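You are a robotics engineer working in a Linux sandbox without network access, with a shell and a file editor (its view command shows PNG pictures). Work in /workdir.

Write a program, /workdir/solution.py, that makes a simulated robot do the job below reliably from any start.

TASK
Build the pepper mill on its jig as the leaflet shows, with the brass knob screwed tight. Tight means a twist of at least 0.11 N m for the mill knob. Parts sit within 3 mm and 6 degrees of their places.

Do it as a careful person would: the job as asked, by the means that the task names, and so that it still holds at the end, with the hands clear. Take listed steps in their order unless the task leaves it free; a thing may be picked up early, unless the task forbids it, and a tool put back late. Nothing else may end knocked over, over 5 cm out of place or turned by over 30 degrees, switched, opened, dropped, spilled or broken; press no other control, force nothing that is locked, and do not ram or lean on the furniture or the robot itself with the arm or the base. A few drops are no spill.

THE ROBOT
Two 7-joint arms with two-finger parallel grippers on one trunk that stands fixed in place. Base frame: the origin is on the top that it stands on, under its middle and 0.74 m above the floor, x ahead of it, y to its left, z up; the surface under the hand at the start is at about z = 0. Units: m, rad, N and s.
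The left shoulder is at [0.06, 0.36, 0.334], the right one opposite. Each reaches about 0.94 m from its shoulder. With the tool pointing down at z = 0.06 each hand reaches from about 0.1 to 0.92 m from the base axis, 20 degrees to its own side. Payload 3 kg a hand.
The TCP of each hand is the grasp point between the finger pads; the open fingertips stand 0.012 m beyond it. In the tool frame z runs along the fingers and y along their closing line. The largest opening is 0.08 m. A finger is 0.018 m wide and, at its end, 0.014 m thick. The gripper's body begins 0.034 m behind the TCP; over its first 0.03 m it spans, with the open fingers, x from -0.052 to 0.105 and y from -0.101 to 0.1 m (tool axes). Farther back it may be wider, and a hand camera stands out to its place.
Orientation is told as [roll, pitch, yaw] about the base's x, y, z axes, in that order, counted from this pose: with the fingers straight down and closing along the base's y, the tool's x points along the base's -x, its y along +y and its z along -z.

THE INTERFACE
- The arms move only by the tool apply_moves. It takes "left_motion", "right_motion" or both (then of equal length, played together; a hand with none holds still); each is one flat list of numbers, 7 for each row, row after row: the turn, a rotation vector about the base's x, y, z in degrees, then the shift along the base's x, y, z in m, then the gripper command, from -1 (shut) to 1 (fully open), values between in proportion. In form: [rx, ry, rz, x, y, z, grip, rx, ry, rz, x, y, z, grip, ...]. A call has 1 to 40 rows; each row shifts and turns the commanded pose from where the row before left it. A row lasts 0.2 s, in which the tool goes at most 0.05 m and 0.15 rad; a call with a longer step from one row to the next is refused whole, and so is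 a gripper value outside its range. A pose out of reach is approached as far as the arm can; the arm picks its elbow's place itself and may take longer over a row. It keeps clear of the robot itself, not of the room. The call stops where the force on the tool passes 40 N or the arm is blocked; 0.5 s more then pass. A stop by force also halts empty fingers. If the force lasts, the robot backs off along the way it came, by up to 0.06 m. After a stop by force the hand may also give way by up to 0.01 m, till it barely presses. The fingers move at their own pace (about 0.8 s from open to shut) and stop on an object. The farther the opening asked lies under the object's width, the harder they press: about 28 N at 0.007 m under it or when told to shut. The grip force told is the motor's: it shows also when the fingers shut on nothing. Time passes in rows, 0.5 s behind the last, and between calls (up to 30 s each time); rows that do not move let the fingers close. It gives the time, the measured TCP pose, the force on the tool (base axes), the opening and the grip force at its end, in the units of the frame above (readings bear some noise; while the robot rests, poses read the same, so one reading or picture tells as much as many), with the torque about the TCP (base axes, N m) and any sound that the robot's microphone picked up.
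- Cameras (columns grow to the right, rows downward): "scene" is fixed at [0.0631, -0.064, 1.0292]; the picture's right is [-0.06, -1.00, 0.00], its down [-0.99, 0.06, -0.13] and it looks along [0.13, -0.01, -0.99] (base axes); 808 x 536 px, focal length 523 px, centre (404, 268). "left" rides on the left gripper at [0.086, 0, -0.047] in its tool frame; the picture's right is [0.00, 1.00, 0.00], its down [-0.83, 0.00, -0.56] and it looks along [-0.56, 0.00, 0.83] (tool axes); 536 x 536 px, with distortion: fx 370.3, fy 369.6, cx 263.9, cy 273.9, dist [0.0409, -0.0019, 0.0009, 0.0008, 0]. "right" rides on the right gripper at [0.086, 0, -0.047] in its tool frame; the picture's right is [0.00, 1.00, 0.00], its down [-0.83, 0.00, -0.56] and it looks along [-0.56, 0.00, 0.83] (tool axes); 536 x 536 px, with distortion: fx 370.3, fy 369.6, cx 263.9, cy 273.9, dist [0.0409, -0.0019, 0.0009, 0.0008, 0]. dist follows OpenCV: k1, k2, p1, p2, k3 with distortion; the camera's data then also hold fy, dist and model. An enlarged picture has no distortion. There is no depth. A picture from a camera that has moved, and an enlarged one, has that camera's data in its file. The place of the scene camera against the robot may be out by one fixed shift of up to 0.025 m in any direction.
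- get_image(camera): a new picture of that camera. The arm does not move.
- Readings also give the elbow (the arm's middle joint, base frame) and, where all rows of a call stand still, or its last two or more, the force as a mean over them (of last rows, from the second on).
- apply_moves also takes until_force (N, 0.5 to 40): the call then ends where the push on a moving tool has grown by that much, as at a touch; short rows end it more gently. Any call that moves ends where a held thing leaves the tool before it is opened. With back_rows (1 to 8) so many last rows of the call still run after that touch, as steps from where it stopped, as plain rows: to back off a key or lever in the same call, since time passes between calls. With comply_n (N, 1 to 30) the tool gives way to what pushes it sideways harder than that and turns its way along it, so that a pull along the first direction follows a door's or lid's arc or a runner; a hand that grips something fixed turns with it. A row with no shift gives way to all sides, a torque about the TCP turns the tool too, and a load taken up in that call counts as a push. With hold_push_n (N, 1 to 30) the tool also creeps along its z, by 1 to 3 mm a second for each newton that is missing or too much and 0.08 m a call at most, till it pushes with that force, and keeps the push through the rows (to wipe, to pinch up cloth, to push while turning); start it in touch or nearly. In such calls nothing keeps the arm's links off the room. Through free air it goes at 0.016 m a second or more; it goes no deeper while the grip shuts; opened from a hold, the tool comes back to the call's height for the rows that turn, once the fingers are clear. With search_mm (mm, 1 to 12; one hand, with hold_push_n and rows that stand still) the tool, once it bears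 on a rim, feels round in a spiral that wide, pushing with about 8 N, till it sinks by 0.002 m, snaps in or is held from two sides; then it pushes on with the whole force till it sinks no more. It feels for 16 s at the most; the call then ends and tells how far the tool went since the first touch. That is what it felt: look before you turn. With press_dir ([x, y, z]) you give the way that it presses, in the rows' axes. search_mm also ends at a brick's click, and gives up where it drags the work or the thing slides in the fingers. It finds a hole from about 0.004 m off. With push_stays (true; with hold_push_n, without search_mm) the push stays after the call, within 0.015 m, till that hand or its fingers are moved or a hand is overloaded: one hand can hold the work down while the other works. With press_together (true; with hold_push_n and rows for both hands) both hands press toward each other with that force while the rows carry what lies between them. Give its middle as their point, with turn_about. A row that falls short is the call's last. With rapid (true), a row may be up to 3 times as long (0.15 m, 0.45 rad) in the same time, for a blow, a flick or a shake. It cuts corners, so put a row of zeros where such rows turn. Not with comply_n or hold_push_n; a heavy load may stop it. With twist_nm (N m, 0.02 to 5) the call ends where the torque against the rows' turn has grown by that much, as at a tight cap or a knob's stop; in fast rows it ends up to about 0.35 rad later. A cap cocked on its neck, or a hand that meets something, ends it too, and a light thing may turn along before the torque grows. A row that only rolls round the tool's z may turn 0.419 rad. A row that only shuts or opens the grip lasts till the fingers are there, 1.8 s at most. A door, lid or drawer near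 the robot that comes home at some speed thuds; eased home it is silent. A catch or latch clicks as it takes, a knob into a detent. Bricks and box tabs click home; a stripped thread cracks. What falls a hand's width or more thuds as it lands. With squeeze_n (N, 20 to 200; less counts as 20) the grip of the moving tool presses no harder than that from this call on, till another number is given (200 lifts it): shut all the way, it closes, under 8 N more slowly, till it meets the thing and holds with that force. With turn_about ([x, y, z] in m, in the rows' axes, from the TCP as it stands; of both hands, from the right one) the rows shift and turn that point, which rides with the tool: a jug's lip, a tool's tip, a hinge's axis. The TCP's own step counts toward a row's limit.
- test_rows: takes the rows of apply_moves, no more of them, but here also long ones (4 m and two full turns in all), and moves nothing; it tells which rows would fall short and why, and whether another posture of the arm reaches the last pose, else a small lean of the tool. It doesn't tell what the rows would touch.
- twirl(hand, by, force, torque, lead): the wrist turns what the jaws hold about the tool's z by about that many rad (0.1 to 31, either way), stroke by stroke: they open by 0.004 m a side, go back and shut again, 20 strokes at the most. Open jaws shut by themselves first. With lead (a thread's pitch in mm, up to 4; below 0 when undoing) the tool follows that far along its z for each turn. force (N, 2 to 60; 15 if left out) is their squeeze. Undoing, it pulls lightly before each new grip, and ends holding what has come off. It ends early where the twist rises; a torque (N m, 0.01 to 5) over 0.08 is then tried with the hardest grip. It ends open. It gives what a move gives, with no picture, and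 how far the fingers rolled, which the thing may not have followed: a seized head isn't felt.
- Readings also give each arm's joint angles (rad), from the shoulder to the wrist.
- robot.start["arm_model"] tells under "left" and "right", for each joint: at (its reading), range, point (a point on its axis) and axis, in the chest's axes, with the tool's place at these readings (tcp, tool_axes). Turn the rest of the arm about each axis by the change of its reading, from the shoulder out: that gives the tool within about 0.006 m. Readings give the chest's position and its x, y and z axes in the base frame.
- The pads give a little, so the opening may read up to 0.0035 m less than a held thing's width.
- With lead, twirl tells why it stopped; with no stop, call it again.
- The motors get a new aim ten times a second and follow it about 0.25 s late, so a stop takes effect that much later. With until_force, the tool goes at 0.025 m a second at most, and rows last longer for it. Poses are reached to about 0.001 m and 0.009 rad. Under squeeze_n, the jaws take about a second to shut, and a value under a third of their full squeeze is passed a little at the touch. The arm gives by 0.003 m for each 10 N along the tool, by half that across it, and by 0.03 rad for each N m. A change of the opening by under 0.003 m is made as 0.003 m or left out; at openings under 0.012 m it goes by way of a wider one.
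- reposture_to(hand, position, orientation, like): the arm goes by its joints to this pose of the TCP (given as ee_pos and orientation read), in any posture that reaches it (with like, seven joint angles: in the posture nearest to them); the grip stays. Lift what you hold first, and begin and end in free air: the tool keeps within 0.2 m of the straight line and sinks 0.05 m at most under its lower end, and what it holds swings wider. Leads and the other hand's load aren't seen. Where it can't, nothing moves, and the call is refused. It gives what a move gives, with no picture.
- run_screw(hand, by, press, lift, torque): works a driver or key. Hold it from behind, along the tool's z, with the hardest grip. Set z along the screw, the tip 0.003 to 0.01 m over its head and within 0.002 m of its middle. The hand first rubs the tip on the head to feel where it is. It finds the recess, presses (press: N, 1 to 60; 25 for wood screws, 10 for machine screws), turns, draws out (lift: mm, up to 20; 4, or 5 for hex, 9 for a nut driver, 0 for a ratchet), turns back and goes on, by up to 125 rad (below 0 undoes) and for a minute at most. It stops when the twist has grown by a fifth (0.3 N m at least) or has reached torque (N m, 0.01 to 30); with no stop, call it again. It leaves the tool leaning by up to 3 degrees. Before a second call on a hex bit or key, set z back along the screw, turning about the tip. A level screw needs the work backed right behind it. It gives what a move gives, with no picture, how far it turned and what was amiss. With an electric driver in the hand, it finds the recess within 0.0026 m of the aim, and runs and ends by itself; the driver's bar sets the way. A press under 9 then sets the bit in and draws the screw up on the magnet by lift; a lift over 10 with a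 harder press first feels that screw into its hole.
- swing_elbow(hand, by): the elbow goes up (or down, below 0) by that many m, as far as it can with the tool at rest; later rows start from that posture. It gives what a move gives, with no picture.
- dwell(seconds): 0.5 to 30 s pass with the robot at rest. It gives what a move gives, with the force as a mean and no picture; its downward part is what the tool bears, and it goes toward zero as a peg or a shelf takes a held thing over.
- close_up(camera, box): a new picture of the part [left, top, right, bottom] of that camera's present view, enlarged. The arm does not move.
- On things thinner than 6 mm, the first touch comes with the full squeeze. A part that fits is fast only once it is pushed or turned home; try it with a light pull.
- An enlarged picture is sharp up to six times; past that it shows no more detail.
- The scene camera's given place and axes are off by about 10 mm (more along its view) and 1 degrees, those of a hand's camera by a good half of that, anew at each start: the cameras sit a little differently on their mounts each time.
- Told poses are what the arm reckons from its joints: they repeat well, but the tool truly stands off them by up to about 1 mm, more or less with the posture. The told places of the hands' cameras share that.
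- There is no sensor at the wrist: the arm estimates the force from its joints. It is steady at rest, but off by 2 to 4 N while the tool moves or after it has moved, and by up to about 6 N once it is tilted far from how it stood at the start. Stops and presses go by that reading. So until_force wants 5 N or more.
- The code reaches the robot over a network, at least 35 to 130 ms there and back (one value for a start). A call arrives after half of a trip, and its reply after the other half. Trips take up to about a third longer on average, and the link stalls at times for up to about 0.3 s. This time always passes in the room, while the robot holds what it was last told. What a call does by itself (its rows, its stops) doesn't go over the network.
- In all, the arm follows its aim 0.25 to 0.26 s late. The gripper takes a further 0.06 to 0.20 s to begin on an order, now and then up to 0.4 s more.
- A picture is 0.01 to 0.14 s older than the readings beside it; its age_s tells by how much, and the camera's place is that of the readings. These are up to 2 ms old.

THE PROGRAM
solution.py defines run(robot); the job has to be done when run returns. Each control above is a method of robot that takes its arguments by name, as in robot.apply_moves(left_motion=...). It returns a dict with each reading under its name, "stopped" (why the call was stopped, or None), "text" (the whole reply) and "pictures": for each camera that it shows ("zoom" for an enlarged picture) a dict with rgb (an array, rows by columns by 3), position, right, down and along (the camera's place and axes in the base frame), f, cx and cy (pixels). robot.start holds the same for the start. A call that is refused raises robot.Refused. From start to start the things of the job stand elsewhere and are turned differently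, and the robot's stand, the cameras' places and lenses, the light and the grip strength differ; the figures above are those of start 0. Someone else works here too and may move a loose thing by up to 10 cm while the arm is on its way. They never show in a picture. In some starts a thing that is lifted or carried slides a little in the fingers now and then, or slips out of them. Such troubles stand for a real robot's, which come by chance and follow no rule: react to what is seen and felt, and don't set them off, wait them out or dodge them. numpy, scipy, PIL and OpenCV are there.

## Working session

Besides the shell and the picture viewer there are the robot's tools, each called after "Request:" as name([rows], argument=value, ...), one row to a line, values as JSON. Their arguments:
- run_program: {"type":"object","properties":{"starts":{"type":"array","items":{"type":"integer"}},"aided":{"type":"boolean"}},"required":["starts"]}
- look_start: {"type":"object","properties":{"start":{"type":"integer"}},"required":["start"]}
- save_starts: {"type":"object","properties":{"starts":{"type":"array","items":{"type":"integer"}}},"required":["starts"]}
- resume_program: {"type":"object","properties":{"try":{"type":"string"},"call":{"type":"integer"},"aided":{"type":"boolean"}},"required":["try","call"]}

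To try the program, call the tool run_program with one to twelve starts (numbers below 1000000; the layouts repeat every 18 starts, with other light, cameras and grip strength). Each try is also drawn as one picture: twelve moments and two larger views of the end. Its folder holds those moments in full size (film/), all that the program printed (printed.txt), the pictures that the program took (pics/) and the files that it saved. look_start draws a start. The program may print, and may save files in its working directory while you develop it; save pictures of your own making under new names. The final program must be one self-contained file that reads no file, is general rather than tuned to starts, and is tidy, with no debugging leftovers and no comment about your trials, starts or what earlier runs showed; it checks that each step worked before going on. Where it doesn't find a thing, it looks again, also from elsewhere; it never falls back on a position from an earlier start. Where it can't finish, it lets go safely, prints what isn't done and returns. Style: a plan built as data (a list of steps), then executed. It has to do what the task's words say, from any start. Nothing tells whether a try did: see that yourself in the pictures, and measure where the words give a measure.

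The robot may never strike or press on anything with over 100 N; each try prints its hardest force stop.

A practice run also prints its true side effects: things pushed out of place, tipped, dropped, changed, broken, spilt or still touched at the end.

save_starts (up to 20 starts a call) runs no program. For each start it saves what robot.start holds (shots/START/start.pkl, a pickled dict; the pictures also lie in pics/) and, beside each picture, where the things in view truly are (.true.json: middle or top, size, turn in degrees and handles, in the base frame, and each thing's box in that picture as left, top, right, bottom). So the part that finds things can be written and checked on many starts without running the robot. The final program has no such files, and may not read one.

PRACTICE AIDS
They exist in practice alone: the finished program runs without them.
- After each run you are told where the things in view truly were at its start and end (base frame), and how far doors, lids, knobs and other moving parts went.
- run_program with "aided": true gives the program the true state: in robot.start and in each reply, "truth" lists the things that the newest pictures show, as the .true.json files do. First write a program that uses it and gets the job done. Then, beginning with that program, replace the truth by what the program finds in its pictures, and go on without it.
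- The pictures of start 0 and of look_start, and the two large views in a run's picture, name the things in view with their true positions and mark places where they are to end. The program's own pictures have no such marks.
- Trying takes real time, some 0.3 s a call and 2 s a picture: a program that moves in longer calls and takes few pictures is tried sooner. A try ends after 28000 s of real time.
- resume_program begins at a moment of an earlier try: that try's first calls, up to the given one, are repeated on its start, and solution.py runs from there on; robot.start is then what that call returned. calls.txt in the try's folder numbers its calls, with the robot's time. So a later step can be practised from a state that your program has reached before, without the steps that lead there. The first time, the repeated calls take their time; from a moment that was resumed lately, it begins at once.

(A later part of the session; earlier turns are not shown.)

```bash
cd /workdir; cat src/30_view.py src/40_kin.py
```

```text
# ---------------------------------------------------------------- pictures

def camera_pose(picture):
    axes = np.array([picture["right"], picture["down"], picture["along"]]).T
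    return Pose(np.array(picture["position"]), nearest_rotation(axes))


def sample(image, pixels):
    pixels = np.ascontiguousarray(pixels, np.float32)
    return cv2.remap(image, pixels, None, cv2.INTER_LINEAR, borderMode=cv2.BORDER_CONSTANT)


class View:
    """A picture without distortion from a camera that rides on a tool."""
    DIRECTIONS = 12

    def __init__(self, picture, tool, mount):
        self.rgb, self.tool, self.camera = picture["rgb"], tool, tool @ mount
        self.f, self.centre = picture["f"], np.array([picture["cx"], picture["cy"]])
        self.size = np.array(self.rgb.shape[1::-1])

    def project(self, points, camera=None):
        local = (camera or self.camera).into(points)
        return self.centre + self.f * local[..., :2] / np.maximum(local[..., 2:], 0.005)

    def on_level(self, pixels, height):
        rays = np.concatenate([(pixels - self.centre) / self.f, np.ones_like(pixels[..., :1])], -1)
        rays = rays @ self.camera.R.T
        return self.camera.p + rays * (height - self.camera.p[2]) / np.minimum(rays[..., 2:], -0.05)

    def shows(self, pixels):
        return ((pixels > 2) & (pixels < self.size - 3)).all(-1)

    def scale(self, point):
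        """Pixels to the metre at a point."""
        return self.f / max(self.camera.into(point)[2], 0.005)

    def cover(self, points):
        """The mask of the hull of some points."""
        mask = np.zeros(self.rgb.shape[:2], np.uint8)
        pixels = np.clip(self.project(points.reshape(-1, 3)), -9999, 9999)
        return cv2.fillConvexPoly(mask, cv2.convexHull(pixels.round().astype(np.int32)), 1) > 0

    @cached_property
    def slopes(self):
        """The gradients of the three colours along x and y, in units of the grain."""
        smooth = cv2.GaussianBlur(np.sqrt(self.rgb.astype(np.float32) + 4), (0, 0), 1.3)
        along = [cv2.Sobel(smooth, cv2.CV_32F, dx, 1 - dx) for dx in (1, 0)]
        grain = max(np.median(np.hypot(norm(along[0]), norm(along[1]))), 0.1)
        return [slope / grain for slope in along]

    @staticmethod
    def edginess(slope_x, slope_y, normal):
        """How steep a picture is along a normal, and how clear an edge that is, from 0 to 1."""
        square = ((slope_x * normal[..., :1] + slope_y * normal[..., 1:]) ** 2).sum(-1)
        whole = (slope_x ** 2 + slope_y ** 2).sum(-1) + 1e-6
        return np.sqrt(square), square / (square + 12) * (square / whole) ** 3

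    @cached_property
    def edge_maps(self):
        angles = np.arange(self.DIRECTIONS) * np.pi / self.DIRECTIONS
        normals = np.c_[np.cos(angles), np.sin(angles)].astype(np.float32)
        return np.dstack([self.edginess(*self.slopes, normal)[1] for normal in normals])

    def outline(self, shape, pose, hiders=(), count=320):
        """Points of a shape that should lie on edges of the picture, and the edges' normals."""
        eye = pose.into(self.camera.p)
        facing = np.einsum("nfa,na->nf", shape.faces, eye - shape.edges.mean(1)) > 0
        edges = shape.edges[(facing[:, 0] != facing[:, 1]) | (shape.sharp & facing.any(1))]
        ends = self.project(pose.out(edges))
        run = ends[:, 1] - ends[:, 0]
        length = np.cumsum(norm(run) * self.shows(ends).any(1) + 1e-9)
        along = (np.arange(count) + 0.5) / count * length[-1]
        index = np.searchsorted(length, along)
        left = (length[index] - along) / (norm(run[index]) + 1e-9)
        points = edges[index, 1] + left[:, None] * (edges[index, 0] - edges[index, 1])
        placed = pose.out(points)
        steps = np.r_[0.0006, 0.0012, np.arange(0.002, 0.07, 0.0015), np.arange(0.07, 0.17, 0.004)]
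        rays = placed[:, None] + unit(self.camera.p - placed)[:, None] * steps[:, None]
        seen = self.shows(self.project(placed)) & (placed[:, 2] > -0.002)
        seen &= ~shape.contains(pose.into(rays)).any(1)
        for hider, place in hiders:
            seen &= ~hider.shape.contains(place.into(rays)).any(1)
        return points[seen], unit(run[index][seen] @ [[0, -1], [1, 0]])

    def edges_near(self, pixels, normals, reach):
        """The clearest edge near each pixel along its normal, and how clear it is."""
        offsets = np.arange(-reach - 1, reach + 1.01, 0.5)
        line = pixels[:, None] + offsets[:, None] * normals[:, None]
        steep, clear = self.edginess(*(sample(s, line) for s in self.slopes), normals[:, None])
        before, here, after = steep[:, :-2], steep[:, 1:-1], steep[:, 2:]
        merit = ((here >= before) & (here > after)) * clear[:, 1:-1]
        best = (merit * here ** 0.25 * np.exp(-0.5 * (offsets[1:-1] / reach) ** 2)).argmax(1)
        at = np.arange(len(pixels)), best
        bend = np.minimum(before[at] - 2 * here[at] + after[at], -1e-6)
        offset = offsets[1:-1][best] + 0.25 * np.clip((before[at] - after[at]) / bend, -2, 2)
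        return pixels + offset[:, None] * normals, merit[at]


# ------------------------------------------------------- fitting the shapes

def freedom(shift=(0, 0, 0), rotation=(0, 0, 0), axes=np.eye(3)):
    """The ways in which a pose may be off, one in each row, at their full length."""
    rows = np.diag(np.r_[shift, rotation]) @ np.kron(np.eye(2), axes.T)
    return rows[norm(rows) > 0]


@dataclass
class Match:
    """Points of a shape, and the edges in a view that belong to them."""
    view: View
    points: np.ndarray
    normals: np.ndarray
    pixels: np.ndarray
    weights: np.ndarray

    @classmethod
    def of(cls, view, shape, pose, hiders, reach):
        points, normals = view.outline(shape, pose, hiders)
        if len(points) < 12:
            return cls(view, points, normals, np.zeros_like(normals), np.zeros(len(points)))
        return cls(view, points, normals, *view.edges_near(view.project(pose.out(points)), normals, reach))

    def misses(self, pose, camera=None):
        return ((self.view.project(pose.out(self.points), camera) - self.pixels) * self.normals).sum(1)


@dataclass
class Fit:
    """The poses of a shape around a guess, each given by its shares of the freedom."""
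    view: View
    shape: Shape
    guess: Pose
    free: np.ndarray
    hiders: list
    pivot: np.ndarray

    def pose(self, shares):
        return self.guess.changed(shares @ self.free, self.pivot)

    def pixels(self, points, shares):
        changes = shares @ self.free
        turned = (self.guess.out(points) - self.pivot) @ np.swapaxes(turn(changes[:, 3:]), 1, 2)
        return self.view.project(turned + (self.pivot + changes[:, :3])[:, None])

    def search(self, middle, span, keep):
        """The shares whose outlines lie best on edges, from ever finer grids."""
        view = self.view
        points, normals = view.outline(self.shape, self.pose(middle), self.hiders, count=200)
        if len(points) < 12:
            return []
        nudged = self.pixels(points, middle + 0.01 * np.diag(span)) - self.pixels(points, middle[None])
        travel, spacing = 100 * np.percentile(norm(nudged), 80, axis=1), 2.5
        while np.prod(2 * np.ceil(travel / spacing) + 1) > 7000:
            spacing *= 1.1
        steps = np.ceil(travel / spacing)
        shares = np.clip(middle + span * lattice(steps), -1, 1)
        moved = self.pixels(points, shares)
        direction = np.round(heading(normals) / np.pi * view.DIRECTIONS).astype(int) % view.DIRECTIONS
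        maps = cv2.dilate(view.edge_maps, np.ones((2 * int(spacing / 2) + 1,) * 2, np.uint8))
        x, y = np.moveaxis(np.clip(moved.round().astype(int), 0, view.size - 1), -1, 0)
        shown = view.shows(moved)
        merit = (maps[y, x, direction] * shown).sum(1) / np.maximum(shown.sum(1), 0.7 * len(points))
        merit -= 0.02 * norm(shares)
        found, finer = [], spacing > 4 and steps.max() > 2
        for _ in range(keep):
            best = merit.argmax()
            found += self.search(shares[best], span * np.minimum(1.3 / steps, 1), 1) if finer else [shares[best]]
            merit[norm(moved - moved[best]).mean(1) < 1.5 * spacing] = -1
        return found

    def refine(self, shares):
        """Draws a pose onto the edges; gives it and the share of its outline that edges bear out."""
        snug = max(1.5, 0.0003 * self.view.scale(self.pivot))
        for reach in (snug + 2.5, snug, snug):
            match = Match.of(self.view, self.shape, self.pose(shares), self.hiders, reach)

            def misses(trial):
                return np.r_[match.misses(self.pose(trial)) * match.weights * 3 / reach, trial]

            shares = least_squares(misses, 0.999 * shares, bounds=(-1, 1), loss="cauchy", max_nfev=10).x
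        borne = match.weights * np.exp(-(match.misses(self.pose(shares)) / snug) ** 2)
        return self.pose(shares), borne.sum() / max(len(borne), 60)


def locate(view, thing, guess, free, hiders=(), keep=3, pivot=None):
    """The best fit of a thing within the freedom around a guess, and its support."""
    fit = Fit(view, thing.shape, guess, free, hiders, thing.middle(guess) if pivot is None else pivot)
    starts = fit.search(np.zeros(len(free)), np.ones(len(free)), keep)
    return max(map(fit.refine, starts), key=lambda found: found[1], default=(guess, 0.0))


def adjust_mount(matches, jig, told):
    """The camera's pose on its tool and the jig's pose that agree best with views of the jig."""
    def poses(x):
        return told @ Pose(x[:3], turn(x[3:6])), Pose(at_height(jig.p, 0) + x[6:9], about_z(x[9]) @ jig.R)

    def misses(x):
        mount, place = poses(x)
        seen = [match.misses(place, match.view.tool @ mount) * match.weights
                / (0.00015 * match.view.scale(place.p) * np.sqrt(len(match.weights))) for match in matches]
        return np.concatenate(seen + [x / ([0.01] * 3 + [0.015] * 3 + [0.1, 0.1, 0.001, 1])])

    return poses(least_squares(misses, np.zeros(10), loss="soft_l1", x_scale="jac").x)
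# ------------------------------------------------- the robot and its room

# Balls that cover the arm: link, place from the shoulder with all joints at
# zero, radius.
ARM_BALLS = np.array([
    (0, 0.0, 0.0, -0.27, 0.08), (0, -0.07, 0.0, -0.27, 0.09), (0, 0.0, 0.0, -0.17, 0.065),
    (1, 0.0, 0.0, -0.08, 0.075), (1, 0.0, 0.06, 0.0, 0.07), (1, 0.0, -0.06, 0.0, 0.07),
    (2, 0.0, 0.0, 0.1, 0.07), (3, 0.0, 0.0, 0.19, 0.062), (3, 0.02, 0.0, 0.26, 0.065),
    (3, 0.0825, 0.05, 0.316, 0.06), (3, 0.0825, -0.05, 0.316, 0.06),
    (4, 0.03, 0.0, 0.38, 0.068), (5, 0.0, 0.0, 0.45, 0.06), (5, 0.0, -0.025, 0.52, 0.058),
    (5, 0.0, -0.075, 0.575, 0.042), (5, 0.0, -0.088, 0.635, 0.042), (5, 0.0, -0.08, 0.7, 0.058),
    (6, 0.0, 0.0, 0.7, 0.058), (6, -0.045, 0.0, 0.7, 0.054), (6, -0.088, 0.0, 0.665, 0.05),
    (6, -0.088, 0.0, 0.725, 0.05)])
TRUNK_BALLS, FOREARM_FROM = slice(0, 7), 14

# Balls that cover the wrist, the gripper's body and its camera, in tool axes.
HAND_BALLS = np.array(
    [(0.0, 0.0, -0.14, 0.052), (-0.012, -0.064, -0.13, 0.028), (0.0, 0.085, -0.11, 0.02),
     (0.093, 0.0, -0.068, 0.025), (0.065, 0.0, -0.086, 0.008), (0.045, 0.0, -0.094, 0.008)]
    + [(0.0, y, -0.08, 0.026) for y in np.linspace(-0.08, 0.08, 7)]
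    + [(x, y, -0.047, 0.011) for x in (-0.01, 0.01) for y in np.linspace(-0.093, 0.093, 13)]
    + [(-0.044, y, z, 0.009) for y in (-0.011, 0.011) for z in (-0.056, -0.079)])

POLE = [(-0.01, 0.0, 0.035, 1.1), (0.0, 0.0, 0.06, 0.115), (0.04, 0.0, 0.045, 0.115)]
LEAFLET_HALF_WIDTH, LEAFLET_HEIGHT, LEAFLET_RUN, LEAFLET_DEPTH = 0.21, 0.265, 0.135, 0.2


def finger_balls(gap):
    """Balls that cover the fingers at an opening, in tool axes."""
    return np.array([(x, side * (gap / 2 + y), z, r) for side in (-1, 1) for x, y, z, r in
                     ((-0.003, 0.007, 0.001, 0.008), (0.003, 0.007, 0.001, 0.008),
                      (0.0, 0.012, -0.012, 0.011), (0.0, 0.02, -0.028, 0.012))])


@dataclass
class Room:
    """What a moving arm has to keep clear of."""
    posts: list            # x, y, radius and top of upright cylinders
    blocks: list           # pose, half lengths and top of boxes on the table
    leaflet: Pose          # the middle of its front edge, with x to its back
    other_arm: np.ndarray  # balls

    def distance(self, points):
        posts = np.array(self.posts)
        across = norm(points[..., None, :2] - posts[:, :2]) - posts[:, 2]
        nearest = self.outside(across, points[..., 2:] - posts[:, 3]).min(-1)
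        for pose, half, top in self.blocks:
            beside = np.abs(pose.into(points)[..., :2]) - half
            across = self.outside(beside[..., 0], beside[..., 1])
            nearest = np.minimum(nearest, self.outside(across, points[..., 2] - top))
        x, y, z = np.moveaxis(self.leaflet.into(points), -1, 0)
        front = (z * LEAFLET_RUN - x * LEAFLET_HEIGHT) / np.hypot(LEAFLET_RUN, LEAFLET_HEIGHT)
        section = np.maximum(np.maximum(front, x - LEAFLET_DEPTH), z - LEAFLET_HEIGHT)
        return np.minimum(nearest, self.outside(section, np.abs(y) - LEAFLET_HALF_WIDTH) - 0.006)

    @staticmethod
    def outside(a, b):
        return np.hypot(np.maximum(a, 0), np.maximum(b, 0)) + np.minimum(np.maximum(a, b), 0)


class Chain:
    """Kinematics of one arm; q holds one posture in each row."""

    def __init__(self, model, chest):
        self.low, self.high = np.array(model["range"]).T + [[0.01], [-0.01]]
        self.points = chest.out(np.array(model["point"]))
        self.axes = unit(np.array(model["axis"]) @ chest.R.T)
        self.tool = chest @ Pose(np.array(model["tcp"]), np.array(model["tool_axes"]).T)
        links = self.links(-np.array([model["at"]]))
        p, R = self.tcp(links)
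        self.points, self.axes = (v[0] for v in self.joints(links))
        self.tool = Pose(p[0], nearest_rotation(R[0]))
        self.shoulder = self.points[0]

    def links(self, q):
        """How each link is turned and shifted from where it is at zero."""
        R, p = np.tile(np.eye(3), (len(q), 8, 1, 1)), np.zeros((len(q), 8, 3))
        for j, (point, axis) in enumerate(zip(self.points, self.axes)):
            k = np.cross(np.eye(3), axis)
            angle = q[:, j, None, None]
            R[:, j + 1] = R[:, j] @ (np.eye(3) + np.sin(angle) * k + (1 - np.cos(angle)) * (k @ k))
            p[:, j + 1] = p[:, j] + (R[:, j] - R[:, j + 1]) @ point
        return R, p

    def joints(self, links):
        R, p = links[0][:, :7], links[1][:, :7]
        return np.einsum("njab,jb->nja", R, self.points) + p, np.einsum("njab,jb->nja", R, self.axes)

    def tcp(self, links):
        return links[0][:, 7] @ self.tool.p + links[1][:, 7], links[0][:, 7] @ self.tool.R

    def pose(self, q):
        p, R = self.tcp(self.links(q[None]))
        return Pose(p[0], R[0])

    def balls(self, q, carried):
        """Centres and radii of the arm's balls, then of those in tool axes."""
        links = self.links(q)
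        link = ARM_BALLS[:, 0].astype(int)
        arm = np.einsum("nsab,sb->nsa", links[0][:, link], ARM_BALLS[:, 1:4] + self.shoulder)
        p, R = self.tcp(links)
        hand = carried[:, :3] @ np.swapaxes(R, 1, 2) + p[:, None]
        return np.hstack([arm + links[1][:, link], hand]), np.r_[ARM_BALLS[:, 4], carried[:, 3]]

    def step(self, q, p, R, centring=0.0):
        """The smallest change of the joints toward a pose, and what was missing before it."""
        links = self.links(q)
        at, axes_now = self.tcp(links)
        points, axes = self.joints(links)
        error = np.hstack([p - at, turn_between(axes_now, R)])
        jacobian = np.swapaxes(np.dstack([np.cross(axes, at[:, None] - points), axes]), 1, 2)
        place = (2 * q - self.low - self.high) / (self.high - self.low)
        drift = -centring * place ** 5
        free = np.ones_like(q)
        for _ in range(2):
            j = jacobian * free[:, None]
            rest = error[..., None] - j @ drift[..., None]
            solved = np.linalg.solve(j @ np.swapaxes(j, 1, 2) + 1e-4 * np.eye(6), rest)
            change = (np.swapaxes(j, 1, 2) @ solved)[..., 0] + drift * free
            free = free * ~((np.abs(place) > 0.999) & (change * place > 0))
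        change *= np.minimum(1, 0.35 / np.maximum(np.abs(change).max(1, keepdims=True), 1e-9))
        return np.clip(q + change, self.low, self.high), norm(error[:, :3]) + 0.1 * norm(error[:, 3:])

    def postures(self, p, R):
        """Postures that reach the poses, and for each the index of its pose."""
        sign = np.sign(self.axes[0, 2])
        seeds = np.array([(sign * swing, bend, -sign * 1.15 * swing, 2.3, sign * wrist, 1.0, 0.0)
                          for swing, bend, wrist in ((0, 0.2, 0), (1, 0.7, 0.8), (-1, 0.7, -0.8),
                                                     (1.3, -0.9, -1.5), (-1.3, -0.9, 1.5))])
        index = np.repeat(np.arange(len(p)), 2 * len(seeds))
        q = np.tile(np.repeat(seeds, 2, axis=0), (len(p), 1))
        p, R = p[index], R[index]
        q[:, 0] += sign * heading(p - self.shoulder)
        roll = turn_between(self.tcp(self.links(q))[1], R)
        q[:, 6] = np.einsum("na,na->n", roll, self.joints(self.links(q))[1][:, 6])
        q[1::2, 6] -= np.sign(q[1::2, 6]) * 2 * np.pi
        usable = (q[:, 6] > self.low[6] - 1) & (q[:, 6] < self.high[6] + 1)
        q, p, R, index = np.clip(q, self.low, self.high)[usable], p[usable], R[usable], index[usable]
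        for centring in [0.15] * 24 + [0.0] * 5:
            q, missing = self.step(q, p, R, centring)
        return q[missing < 5e-4], index[missing < 5e-4]

    def strain(self, q):
        """Grows as a posture nears the joints' ends, stretches out or drops its elbow."""
        room = np.minimum(q - self.low, self.high - q)
        elbow = self.joints(self.links(q))[0][:, 3]
        return ((np.maximum(1 - room / [0.4, 0.4, 0.4, 0.2, 0.4, 0.3, 0.4], 0) ** 2).sum(1)
                + 2 * np.maximum(1.1 - q[:, 3], 0) + 4 * np.maximum(0.56 - elbow[:, 2], 0))

    def clearance(self, q, room, carried):
        """The least room around the arm and what it carries, less a margin for the arm."""
        centres, radii = self.balls(q, np.vstack([HAND_BALLS, carried]))
        arm, fixed = len(ARM_BALLS), len(ARM_BALLS) + len(HAND_BALLS)
        gaps = room.distance(centres) - radii
        gaps[:, :fixed] = np.minimum(gaps[:, :fixed], centres[:, :fixed, 2] - radii[:fixed])
        gaps[:, :arm + 3] -= 0.008
        least = gaps[:, TRUNK_BALLS.stop:].min(1)
        for balls, reach, first, margin in (
                (centres[:, TRUNK_BALLS], radii[TRUNK_BALLS], FOREARM_FROM, 0.005),
                (room.other_arm[None, :, :3], room.other_arm[:, 3], TRUNK_BALLS.stop, 0.025)):
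            near = centres[:, first:]
            squares = ((near ** 2).sum(2)[..., None] + (balls ** 2).sum(2)[:, None]
                       - 2 * near @ np.swapaxes(balls, 1, 2))
            apart = np.sqrt(np.maximum(squares, 0)) - reach - radii[first:, None]
            least = np.minimum(least, apart.min((1, 2)) - margin)
        return least

    def follow(self, q, legs, room, carried):
        """Simulates straight legs (p, R) from each posture.

        Gives the last postures, the least clearance (negative where a leg is
        out of reach) and the greatest strain on the way.
        """
        least, strain = np.full(len(q), np.inf), self.strain(q)
        for p, R in legs:
            p0, R0 = self.tcp(self.links(q))
            shift, rotvec = p - p0, turn_between(R0, R)
            count = int(max(norm(shift).max() / 0.025, norm(rotvec).max() / 0.15)) + 1
            for share in np.arange(1, count + 1) / count:
                before = q
                for _ in range(3):
                    q, missing = self.step(q, p0 + share * shift, turn(share * rotvec) @ R0)
                lost = (missing > 0.001) | (np.abs(q - before).max(1) > 0.45)
                least = np.minimum(least, np.where(lost, -1.0, self.clearance(q, room, carried)))
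                strain = np.maximum(strain, self.strain(q))
        return q, least, strain
```

```bash
cd /workdir; cat src/42_find.py src/45_route.py
```

```text
# ---------------------------------------------------------- finding things

TABLE = np.array([[-0.06, -0.6], [0.71, 0.6]])
BALL = 1.15 * unit(np.array([v for v in itertools.product((-1, 0, 1), repeat=3) if any(v)], float))


def leaflet_corners(pose, margin=0.0):
    section = [(-margin, 0), (LEAFLET_DEPTH + margin, 0), (LEAFLET_RUN - margin, LEAFLET_HEIGHT + margin)]
    return pose.out(np.array([(x, side * (LEAFLET_HALF_WIDTH + margin), z)
                              for x, z in section for side in (-1, 1)]))


def leaflet_contrast(views, places):
    """For places (x, y, yaw): how much brighter than its surroundings the sheet's rim would be."""
    across = np.linspace(-0.95, 0.95, 20) * LEAFLET_HALF_WIDTH
    slope = unit(np.array([LEAFLET_RUN, 0, LEAFLET_HEIGHT]))
    rim = [((0, y, 0), slope) for y in across]
    rim += [(s * slope + (0, side * LEAFLET_HALF_WIDTH, 0), (0, -side, 0))
            for side in (-1, 1) for s in np.linspace(0.01, 0.12, 7)]
    points, inward = np.swapaxes(np.array(rim), 0, 1)
    axes, origins = np.swapaxes(about_z(places[:, 2]), 1, 2), at_height(places, 0)[:, None]
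    total, count = 0, 0
    for view in views:
        red = cv2.GaussianBlur(np.log(view.rgb[..., 0].astype(np.float32) + 10), (0, 0), 1.5)
        inner, outer = (view.project((points + step * inward) @ axes + origins) for step in (0.014, -0.014))
        shown = view.shows(inner) & view.shows(outer)
        total += (np.clip((sample(red, inner) - sample(red, outer)) / 0.5, -1, 1) * shown).sum(1)
        count += shown.sum(1)
    return total / np.maximum(count, 20)


def find_leaflet(views):
    best, span = np.array([0.5, 0.0, 0.0]), np.array([0.18, 0.36, 0.45])
    for steps in ((12, 20, 7), (5, 5, 5)):
        places = best + span * lattice(steps)
        contrast = leaflet_contrast(views, places)
        best, span = places[contrast > contrast.max() - 0.02].mean(0), 1.5 * span / steps
    return Pose(at_height(best, 0), about_z(best[2])), contrast.max()


class Sight:
    """A view of the table: where the top is not hidden by known solids, and where it looks odd."""

    def __init__(self, view, solids, smoothing=16):
        self.view = view
        grid = np.dstack(np.meshgrid(*(np.arange(n, dtype=float) for n in view.size)))
        spots = view.on_level(grid, 0.0)[..., :2]
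        self.open = ((spots > TABLE[0]) & (spots < TABLE[1])).all(-1)
        for points in solids:
            if view.camera.into(points)[..., 2].max() > 0.01:
                self.open &= ~view.cover(points)
        logs = np.log(cv2.GaussianBlur(view.rgb.astype(np.float32), (0, 0), 0.9) + 10)
        tint = logs - logs.mean(2, keepdims=True)
        usual = np.median(tint[self.open], axis=0) if self.open.any() else 0
        bare = self.open & (norm(tint - usual) < 0.08)
        for _ in range(2):
            sums = np.dstack([logs, np.ones(bare.shape)]).astype(np.float32) * bare[..., None]
            sums = cv2.GaussianBlur(sums, (0, 0), smoothing) + 0.003 * sums.mean((0, 1)) + 1e-9
            self.colour = logs - sums[..., :3] / sums[..., 3:]
            light = self.colour.mean(2)
            odd = np.hypot(norm(self.colour - light[..., None]) / 0.07, light / 0.3) > 1
            bare = self.open & (cv2.dilate(odd.astype(np.uint8), np.ones((7, 7))) == 0)
        odd = cv2.morphologyEx((odd & self.open).astype(np.uint8), cv2.MORPH_CLOSE, np.ones((3, 3)))
        self.contours = cv2.findContours(odd, cv2.RETR_EXTERNAL, cv2.CHAIN_APPROX_NONE)[0]
        self.odd = cv2.drawContours(odd, self.contours, -1, 1, cv2.FILLED) > 0

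    def blobs(self):
        """The odd patches that are larger than crumbs: large ones first, those that are cut off last."""
        inner = cv2.erode(np.pad(self.open[1:-1, 1:-1], 1).astype(np.uint8), np.ones((3, 3)))
        blobs = []
        for contour in self.contours:
            middle, sides, _ = cv2.minAreaRect(contour)
            scale = self.view.scale(self.view.on_level(np.array(middle), 0.015))
            length, area = (max(sides) + 1) / scale, cv2.contourArea(contour) / scale ** 2
            if 0.009 < length < 0.23 and area > 0.005 ** 2:
                cut = inner[contour[:, 0, 1], contour[:, 0, 0]].mean() < 0.7
                blobs.append(Blob(self.view, np.array(middle), length, area, cut))
        return sorted(blobs, key=lambda blob: (blob.cut, -blob.area))

    def has_stray(self, point, reach):
        """Whether anything thicker than a finger stands near a point."""
        width = int(0.014 * self.view.scale(point)) + 1
        rows, columns = np.nonzero(cv2.erode(self.odd.astype(np.uint8), np.ones((width, width))))
        return (norm(self.view.on_level(np.c_[columns, rows].astype(float), 0.0) - point) < reach).any()

    def likeness(self, thing, pose):
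        """How well a thing at a pose would account for an odd patch, by its outline and colour."""
        cover = self.view.cover(thing.hull(pose))
        rim = 2 * int(0.004 * self.view.scale(pose.p)) + 1
        near = cv2.dilate(cover.astype(np.uint8), np.ones((rim, rim))) > 0
        inside = cover & self.odd
        if not inside.any():
            return 0.0
        overlap = inside.sum() / max((cover & self.open | near & self.odd).sum(), 0.6 * cover.sum())
        colour = np.median(self.colour[inside] @ np.array([[1, 0, -1], [1 / 3] * 3]).T, axis=0)
        return overlap - np.abs(colour - np.clip(colour, *np.transpose(thing.colour))) @ [1.5, 0.7]


@dataclass
class Blob:
    view: View
    pixel: np.ndarray
    length: float
    area: float
    cut: bool

    def point(self, height):
        return self.view.on_level(self.pixel, height)


def identify(sight, blob, things, fallen, depth=0.0):
    """The thing that accounts best for a blob: its score from 0 to 2, the thing and its pose."""
    best = 0.0, None, None
    for thing in things:
        if blob.length < (1.0 if blob.cut else 1.4) * thing.radius:
            continue
        for tilt in np.radians((0, *thing.rests) if thing in fallen else (0,)):
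            lying = abs(np.sin(tilt)) > 0.1
            yaws = np.arange(12) * np.pi / 6 if lying else (0, QUARTER) if thing is HOLDER else (0,)
            for yaw in yaws:
                guess = thing.resting(tilt, yaw)
                guess = guess.shifted(at_height(blob.point(thing.middle(guess)[2]), 0))
                span = norm(np.ptp(blob.view.project(thing.hull(guess)), axis=0)) / blob.view.scale(guess.p)
                slack = 0.004 + abs(blob.length - span / 1.3) / 2
                free = freedom((slack, slack, depth), (0, 0, 0.3 if lying else 0.8 * thing.keyed))
                pose, support = locate(sight.view, thing, guess, free, keep=1 if lying else 3)
                if support > max(best[0] - 1, 0.2):
                    best = max(best, (support + sight.likeness(thing, pose), thing, pose), key=lambda b: b[0])
    return best


# ------------------------------------------------------------------ routes

HOVER, TOP_HEIGHT, STAND_BACK = 0.065, 0.44, 0.055


class Ways:
    """Candidate ways for one arm; each of its arrays has a row for every way."""

    def __init__(self, **arrays):
        self.__dict__.update(arrays)

    def __len__(self):
        return len(self.price)

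    def __getitem__(self, rows):
        return Ways(**{name: array[rows] for name, array in vars(self).items()})

    def fanned(self, name, options):
        """Every way once with each of the options."""
        ways = self[np.repeat(np.arange(len(self)), len(options))]
        setattr(ways, name, np.array(options)[np.tile(np.arange(len(options)), len(self))])
        return ways

    def driven(self, chain, legs, room, carried, keep=40):
        """The best of the ways that can go on along the legs."""
        ways = self[:]
        ways.q, least, strain = chain.follow(self.q, legs, room, carried)
        ways.strain, ways.least = np.maximum(self.strain, strain), np.minimum(self.least, least)
        order = np.argsort(ways.cost)
        order = order[ways.least[order] > 0][:keep]
        if not len(order):
            raise Trouble("there is no free way")
        return ways[order]

    @property
    def cost(self):
        return self.price + self.strain + 2 * np.maximum(1 - self.least / 0.02, 0) ** 2


def stood_back(points, yaw):
    """Where the TCP has to be for its camera to see a point past the held part."""
    return points + STAND_BACK * about_z(yaw)[..., 0]


def lowest_grip(lean):
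    """The height of the TCP at which the fingertips just clear the table."""
    return 0.011 * np.cos(lean) + 0.0102 * np.abs(np.sin(lean))


def is_upright(pose):
    return pose.tilt < 0.15


def grip_yaws(part, pose):
    """The headings of the hand at which its fingers close across a part's axis."""
    if abs(pose.axis[2]) < 0.98:
        return heading(pose.axis) + np.array([0, np.pi])
    return pose.yaw + np.arange(4) * QUARTER if part is SHAFT else np.arange(24) * np.pi / 12


def ways_to_mill(part, pose, jig):
    """The ways to bring an upright part to the mill.

    The shaft's tip must stay clear of the hand, so a part is let go where the
    hand can't follow it any further, and slides down the rest of the way.
    """
    rank, lean, lift, yaw = np.array([(rank, *grip, yaw) for rank, grip in enumerate(part.grips)
                                      for yaw in grip_yaws(part, pose)]).T
    turns = jig.yaw - pose.yaw + np.arange(4) * QUARTER if part.keyed else np.arange(12) * np.pi / 6
    height = np.maximum(part.seat + lift, TIP_HEIGHT - np.where(lean > 0, 0.09, 0.03))
    return Ways(price=1.5 * rank, point=pose.out(lift[:, None] * UP), yaw=yaw, lean=lean, end_lean=lean, lift=lift,
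                end=at_height(np.tile(jig.p, (len(lift), 1)), height), turns=np.tile(turns, (len(lift), 1)))


def ways_to_spot(part, pose, spot):
    """The ways to set a part down on a spot, the more upright the better."""
    hull, rows = part.hull(pose), []
    leans = np.radians([-20, -10, 0, 20, 42, 55, 68, 80])
    yaws = grip_yaws(part, pose)
    for yaw, lean, end_lean in itertools.product(yaws[::2] if pose.tilt > 3 else yaws, leans[:-2], leans):
        axes = tool_axes(yaw, lean)
        rotation = tool_axes(yaw, end_lean) @ axes.T
        tilt = np.arccos(np.clip((rotation @ pose.axis)[2], -1, 1))
        if is_upright(pose):
            along, price = part.grips[0][1], abs(lean) if end_lean == lean else None
        elif tilt < (0.04 if part is SHAFT else 0.28):
            along, price = part.hold, 8 * tilt
        elif pose.tilt > 2.2 and abs(tilt - QUARTER) < 0.28:
            along, price = part.height / 2, 8 * abs(tilt - QUARTER)
        else:
            along, price = part.height / 2, 8 + abs(lean) if end_lean == lean else None
        if price is None:
            continue
        point = pose.out(along * UP)
        near = np.abs((hull - point) @ axes[:, 0]) < 0.035
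        point = point + axes[:, 2] * min(0.031 + ((hull - point) @ axes[:, 2])[near].min(initial=0), 0)
        point[2] = max(point[2], lowest_grip(lean))
        lift = -((hull - point) @ rotation[2]).min()
        if lift > lowest_grip(end_lean) - 0.004:
            rows.append((price, yaw, lean, end_lean, max(lift, lowest_grip(end_lean)), *point))
    rows = np.array(rows).reshape(-1, 8)
    price, yaw, lean, end_lean, lift = rows[:, :5].T
    return Ways(price=price, point=rows[:, 5:], yaw=yaw, lean=lean, end_lean=end_lean, lift=lift,
                end=at_height(np.tile(spot, (len(rows), 1)), lift), turns=np.tile(np.arange(12) * np.pi / 6, (len(rows), 1)))


def plan_route(chain, ways, opening, room, goal_room, carry_height):
    """Picks the best way to take a thing and to bring it to its goal.

    The ways tell the grasp (point, yaw, lean), the goal (end, end_lean), how
    high the TCP is over the thing's bottom (lift) and the turns that it may
    make on the way. The arm comes in from above by way of a point "via".
    """
    fingers = finger_balls(opening)
    q, index = chain.postures(ways.point, tool_axes(ways.yaw, ways.lean))
    ways = ways[index]
    ways.q, ways.strain, ways.least = q, np.zeros(len(q)), np.ones(len(q))
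    if not len(q):
        raise Trouble("it is out of reach")
    ways = ways.driven(chain, [(ways.point + HOVER * UP, tool_axes(ways.yaw, ways.lean))], room, fingers)

    outward = at_height(ways.point[0] - chain.shoulder, 0)
    onward = at_height(ways.end[0] - ways.point[0], 0)
    ways = ways.fanned("via", [0 * UP, unit(outward) * np.clip(0.38 - norm(outward), -0.1, 0.25),
                               unit(onward) * min(0.15, norm(onward))])
    ways.price = ways.price + norm(ways.via)
    ways.via = at_height(ways.point + ways.via, carry_height + ways.lift)
    load = np.vstack([fingers, [0, 0, 0, opening / 2]])
    ways = ways.driven(chain, [(ways.via, tool_axes(ways.yaw, ways.lean))], room, load)
    ways.via_q = ways.q
    ways = ways.driven(chain, [(at_height(ways.via, TOP_HEIGHT), tool_axes(ways.yaw, ways.lean))],
                       room, fingers, keep=24)
    ways.top_q, ways.q = ways.q, ways.via_q

    ways = ways.fanned("end_yaw", np.arange(12))
    ways.end_yaw = ways.yaw + ways.turns[np.arange(len(ways)), ways.end_yaw % ways.turns.shape[1]]
    ways = ways[np.arange(len(ways)) % 12 < ways.turns.shape[1]]
    ways.price = ways.price + 0.1 * np.abs(wrap(ways.end_yaw - ways.yaw))
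    over = at_height(ways.end, carry_height + ways.lift)
    axes = tool_axes(ways.end_yaw, ways.end_lean)
    ways = ways.driven(chain, [(stood_back(over, ways.end_yaw), axes)], goal_room, load, keep=24)
    axes = tool_axes(ways.end_yaw, ways.end_lean)
    legs = [(at_height(ways.end, carry_height + ways.lift), axes), (ways.end, axes),
            (at_height(ways.end, TOP_HEIGHT), axes)]
    return ways.driven(chain, legs, goal_room, fingers)[0]
```

```bash
cd /workdir; cat src/50_arm.py src/55_bench.py
```

```text
# ----------------------------------------------------------------- the arm

OPEN = 0.08


class Dropped(Trouble):
    """The held part has left the fingers."""


class Arm:
    """One arm with its gripper and its camera."""

    def __init__(self, robot, side):
        start = robot.start
        self.robot, self.side, self.outward = robot, side, 1 if side == "left" else -1
        chest = Pose(np.array(start["chest position"]), nearest_rotation(np.array(start["chest axes"]).T))
        self.chain = Chain(start["arm_model"][side], chest)
        self.read(start)
        self.lens = start["pictures"][side]
        self.mount = self.told_mount = self.pose.inverse() @ camera_pose(self.lens)
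        self.opening, self.trail = OPEN, []
        self.holding = self.held = self.grasp = None  # a part, its pose in the tool, where it was taken
        self.jig = self.other = None
        self.rest = self.posture_at([0.33, 0.55 * self.outward, 0.55], 0.5 * self.outward, 0.0)

    def read(self, reply):
        axes = Rotation.from_euler("xyz", reply[f"{self.side}_orientation"]).as_matrix()
        self.pose = Pose(np.array(reply[f"{self.side}_ee_pos"]), axes @ FINGERS_DOWN)
        self.q = np.array(reply[f"{self.side}_joint angles"])
        self.gap = reply[f"{self.side}_finger_gap"]
        self.force = np.array(reply[f"{self.side}_wrist_force"])
        return reply

    def play(self, rows, **options):
        """Plays rows of turn and shift; tells whether they ran to their end."""
        grip = 2 * self.opening / OPEN - 1
        for first in range(0, len(rows), 40):
            motion = [float(v) for row in rows[first:first + 40]
                      for v in (*np.degrees(row[:3]), *row[3:], grip)]
            reply = self.read(self.robot.apply_moves(**{f"{self.side}_motion": motion}, **options))
            if self.holding and ("left the tool" in (reply["stopped"] or "") or self.gap < 0.003):
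                part, self.holding = self.holding, None
                raise Dropped(f"the {part.name} slipped out of the fingers")
            if reply["stopped"]:
                return False
        return True

    def rows_to(self, goal, pace):
        step = np.r_[turn_between(self.pose.R, goal.R), goal.p - self.pose.p]
        count = int(max(norm(step[3:]) / pace, norm(step[:3]) / min(0.14, 10 * pace))) + 1
        return [step / count] * count + [np.zeros(6)]

    def is_at(self, goal):
        return norm(goal.p - self.pose.p) < 0.003 and norm(turn_between(self.pose.R, goal.R)) < 0.03

    def move(self, goal, pace=0.04):
        """Goes straight to a pose through free air."""
        for _ in range(2):
            if not self.play(self.rows_to(goal, pace)):
                raise Trouble(f"the {self.side} arm was stopped on its way")
            if self.is_at(goal):
                return
        raise Trouble(f"the {self.side} arm fell short")

    def feel(self, goal, pace=0.004, force=7):
        """Goes slowly toward a pose; tells whether it got there without a touch."""
        return self.play(self.rows_to(goal, pace), until_force=force)

    def set_opening(self, opening):
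        self.opening = opening
        self.play([np.zeros(6)] * 2)

    def reposture(self, q):
        pose = self.chain.pose(q)
        if norm(pose.p - self.pose.p) < 0.01 and np.abs(q - self.q).max() < 0.15:
            return
        angles = Rotation.from_matrix(pose.R @ FINGERS_DOWN).as_euler("xyz")
        try:
            reply = self.robot.reposture_to(hand=self.side, position=pose.p.tolist(),
                                            orientation=angles.tolist(), like=q.tolist())
        except self.robot.Refused as refusal:
            raise Trouble(f"the {self.side} arm can't change its posture: {refusal}") from refusal
        if self.read(reply)["stopped"]:
            raise Trouble(f"the {self.side} arm was stopped while changing its posture")

    def posture_at(self, point, yaw, lean):
        q, _ = self.chain.postures(np.array([point]), tool_axes(yaw, lean)[None])
        if not len(q):
            raise Trouble(f"a place is out of the {self.side} arm's reach")
        return q[np.argmin(self.chain.strain(q) + 0.1 * np.abs(q[:, 2]))]

    def station(self, point, yaw, lean):
        """Goes by its joints to an easy posture at a pose high over the table."""
        self.reposture(self.posture_at(point, yaw, lean))

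    def park(self):
        self.reposture(self.rest)

    def leave(self):
        """Goes straight up from where it is, and forgets its trail."""
        self.move(Pose(at_height(self.pose.p, TOP_HEIGHT), self.pose.R))
        self.trail = []
        self.set_opening(OPEN)

    def set_down(self, goal, opening):
        """Lowers the held part till it touches, and lets go of it."""
        self.advance(goal.raised(0.025), pace=0.03)
        self.feel(goal.raised(-0.001), pace=0.003)
        self.holding = None
        self.set_opening(opening)
        self.retreat(len(self.trail) - 1, pace=0.02)

    def advance(self, goal, pace=0.04):
        """Moves on, and remembers the way back."""
        self.trail.append(self.pose)
        self.move(goal, pace)

    def retreat(self, depth=0, pace=0.04):
        """Goes back along its trail till so many of its poses are left."""
        while len(self.trail) > depth:
            self.move(self.trail[-1], pace)
            self.trail.pop()

    def clearance(self, goals, room):
        legs = [(goal.p[None], goal.R[None]) for goal in goals]
        return self.chain.follow(self.q[None], legs, room, finger_balls(self.opening))[1][0]

    def fingers(self):
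        return [(FINGER, self.pose @ Pose(np.array([0, side * (self.gap / 2 + 0.007), -0.049]), about_z(QUARTER)))
                for side in (-1, 1)]

    def solids(self):
        """Points around each piece of the arm that can show in a picture."""
        near = np.vstack([HAND_BALLS[6:], finger_balls(self.gap) * [1, 1, 1, 1.5]])
        centres, radii = self.chain.balls(self.q[None], near)
        return list(centres[0][:, None] + BALL * radii[:, None, None])

    def resting_balls(self):
        centres, radii = self.chain.balls(self.rest[None], HAND_BALLS[:13])
        return np.c_[centres[0], radii]

    def look(self, point=None, reach=0.0):
        """The camera's whole view, or an enlarged one of what is near a point."""
        height, width = self.lens["rgb"].shape[:2]
        box = [0, 0, width, height]
        if point is not None:
            x, y, depth = (self.pose @ self.mount).into(point)
            half = np.clip(self.lens["f"] * reach / max(depth, 0.02), height / 12, height / 2)
            middle = [self.lens["cx"], self.lens["cy"]] + self.lens["f"] * np.array([x, y]) / max(depth, 0.02)
            middle = np.clip(middle, half, [width - half, height - half])
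            box = [int(round(v)) for v in (*(middle - half), *(middle + half))]
        picture = self.robot.close_up(camera=self.side, box=box)["pictures"]["zoom"]
        return View(picture, camera_pose(picture) @ self.told_mount.inverse(), self.mount)


# --------------------------------------------------------------- the table

SURE = 1.05  # the score from which a thing counts as identified


class Bench:
    """What is known of the things on the table."""

    def __init__(self, arms):
        self.arms, self.leaflet = arms, None
        self.places = {}     # the poses of the jig, the holder and the loose parts
        self.scores = {}     # how well each was seen
        self.built = []      # the parts that sit in the mill
        self.fallen = set()  # the parts that may have tipped over
        feet = [at_height(arm.chain.shoulder, 0) for arm in arms]
        self.posts = POLE + [(*foot[:2], 0.075, 0.06) for foot in feet]
        self.blocks = [(Pose(foot - [0.06, 0, 0]), np.array([0.075, 0.1]), 0.015) for foot in feet]

    def missing(self, things):
        return [thing for thing in things if thing not in self.places and thing not in self.built]

    def seat(self, part, jig=None):
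        jig = jig or self.places[JIG]
        return Pose(at_height(jig.p, part.seat), jig.R)

    def mill(self, jig=None):
        return [(part, self.seat(part, jig)) for part in self.built]

    def things(self, but=None):
        return [(thing, pose) for thing, pose in self.places.items() if thing is not but] + self.mill()

    def room(self, arm, but=None, mill=True):
        posts, blocks = list(self.posts), list(self.blocks)
        for thing, pose in self.things(but):
            if thing in (JIG, HOLDER):
                top, half = thing.shape.outside[1]
                blocks.append((pose, half * np.array([1, thing.shape.stretch]), top))
            elif thing in self.built and not mill:
                continue
            elif abs(pose.axis[2]) > 0.9:
                posts.append((*thing.middle(pose)[:2], thing.radius, thing.hull(pose)[:, 2].max()))
            else:
                points = pose.out(np.linspace(0.1, 0.9, 2 + int(thing.height / 0.015))[:, None] * thing.height * UP)
                posts += [(x, y, thing.radius, z + thing.radius) for x, y, z in points]
        if mill:
            posts.append((*self.places[JIG].p[:2], 0.019, BOSS_HEIGHT))
        if SHAFT in self.missing(PARTS) and HOLDER in self.places:
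            posts.append((*self.places[HOLDER].p[:2], 0.03, TIP_HEIGHT))
        return Room(posts, blocks, self.leaflet, arm.other.resting_balls())

    def sight(self, view, smoothing=16, but=None):
        """A view with everything masked that is known to be there."""
        solids = [solid for arm in self.arms for solid in arm.solids()]
        solids += [np.vstack([(x, y, z) + BALL * (r, r, 0) for z in (0, top)]) for x, y, r, top in self.posts]
        solids += [pose.out((lattice((1, 1, 1)) + UP) * (*half, top / 2)) for pose, half, top in self.blocks]
        solids += [(thing.hull(pose)[:, None] + 0.003 * BALL).reshape(-1, 3) for thing, pose in self.things(but)]
        return Sight(view, solids + [leaflet_corners(self.leaflet, 0.012)], smoothing)

    def scan(self, arm, view, things, depth=0.0):
        """Enlarges the odd patches of a view, one by one, till the things are found."""
        tried = []
        while self.missing(things):
            fresh = [blob for blob in self.sight(view).blobs()
                     if all(norm(blob.pixel - old.pixel) > 3 for old in tried)]
            if not fresh or len(tried) > 25:
                return
            blob = fresh[0]
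            tried.append(blob)
            wanted = self.missing(things)
            if blob.length < min(thing.radius for thing in wanted):
                continue
            sight = self.sight(arm.look(blob.point(0.015), 0.6 * blob.length + 0.012), smoothing=60)
            rivals = [thing for thing in things if thing in wanted or self.scores.get(thing, 2) < 1.4]
            score, thing, pose = identify(sight, blob, rivals, self.fallen, depth)
            if score < SURE and not blob.cut and blob.length > 0.013 and set(wanted) - self.fallen:
                score, thing, pose = max((score, thing, pose), identify(sight, blob, wanted, wanted, depth),
                                         key=lambda found: found[0])
            if score > (self.scores[thing] if thing in self.places else SURE):
                self.places[thing], self.scores[thing] = pose, score
                if thing is HOLDER:
                    self.find_shaft_in_holder(arm, depth)

    def find_shaft_in_holder(self, arm, depth):
        if not depth and self.missing([SHAFT]):
            guess = self.places[HOLDER].raised(HOLDER.shape.bore[0, 0])
            pose, support = locate(arm.look(SHAFT.middle(guess), 0.08), SHAFT, guess,
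                                   freedom((0.003, 0.003, 0), (0.03, 0.03, 0)), self.things())
            if support > 0.42:
                self.places[SHAFT], self.scores[SHAFT] = guess, 2

    def free_spot(self, arm, part):
        """A place on the table that has much room around it and is handy for an arm."""
        spots = [0.36, 0.0, 0.005] + lattice((6, 20, 1))[1::3] * [0.12, 0.4, 0]
        room = self.room(arm, but=part)
        space = np.minimum(room.distance(spots), room.distance(spots + 0.05 * UP))
        handy = norm(spots - [0.38, 0.17 * arm.outward, 0])
        return at_height(spots[np.argmax(np.minimum(space, 0.12) - 0.15 * handy)], 0)
```

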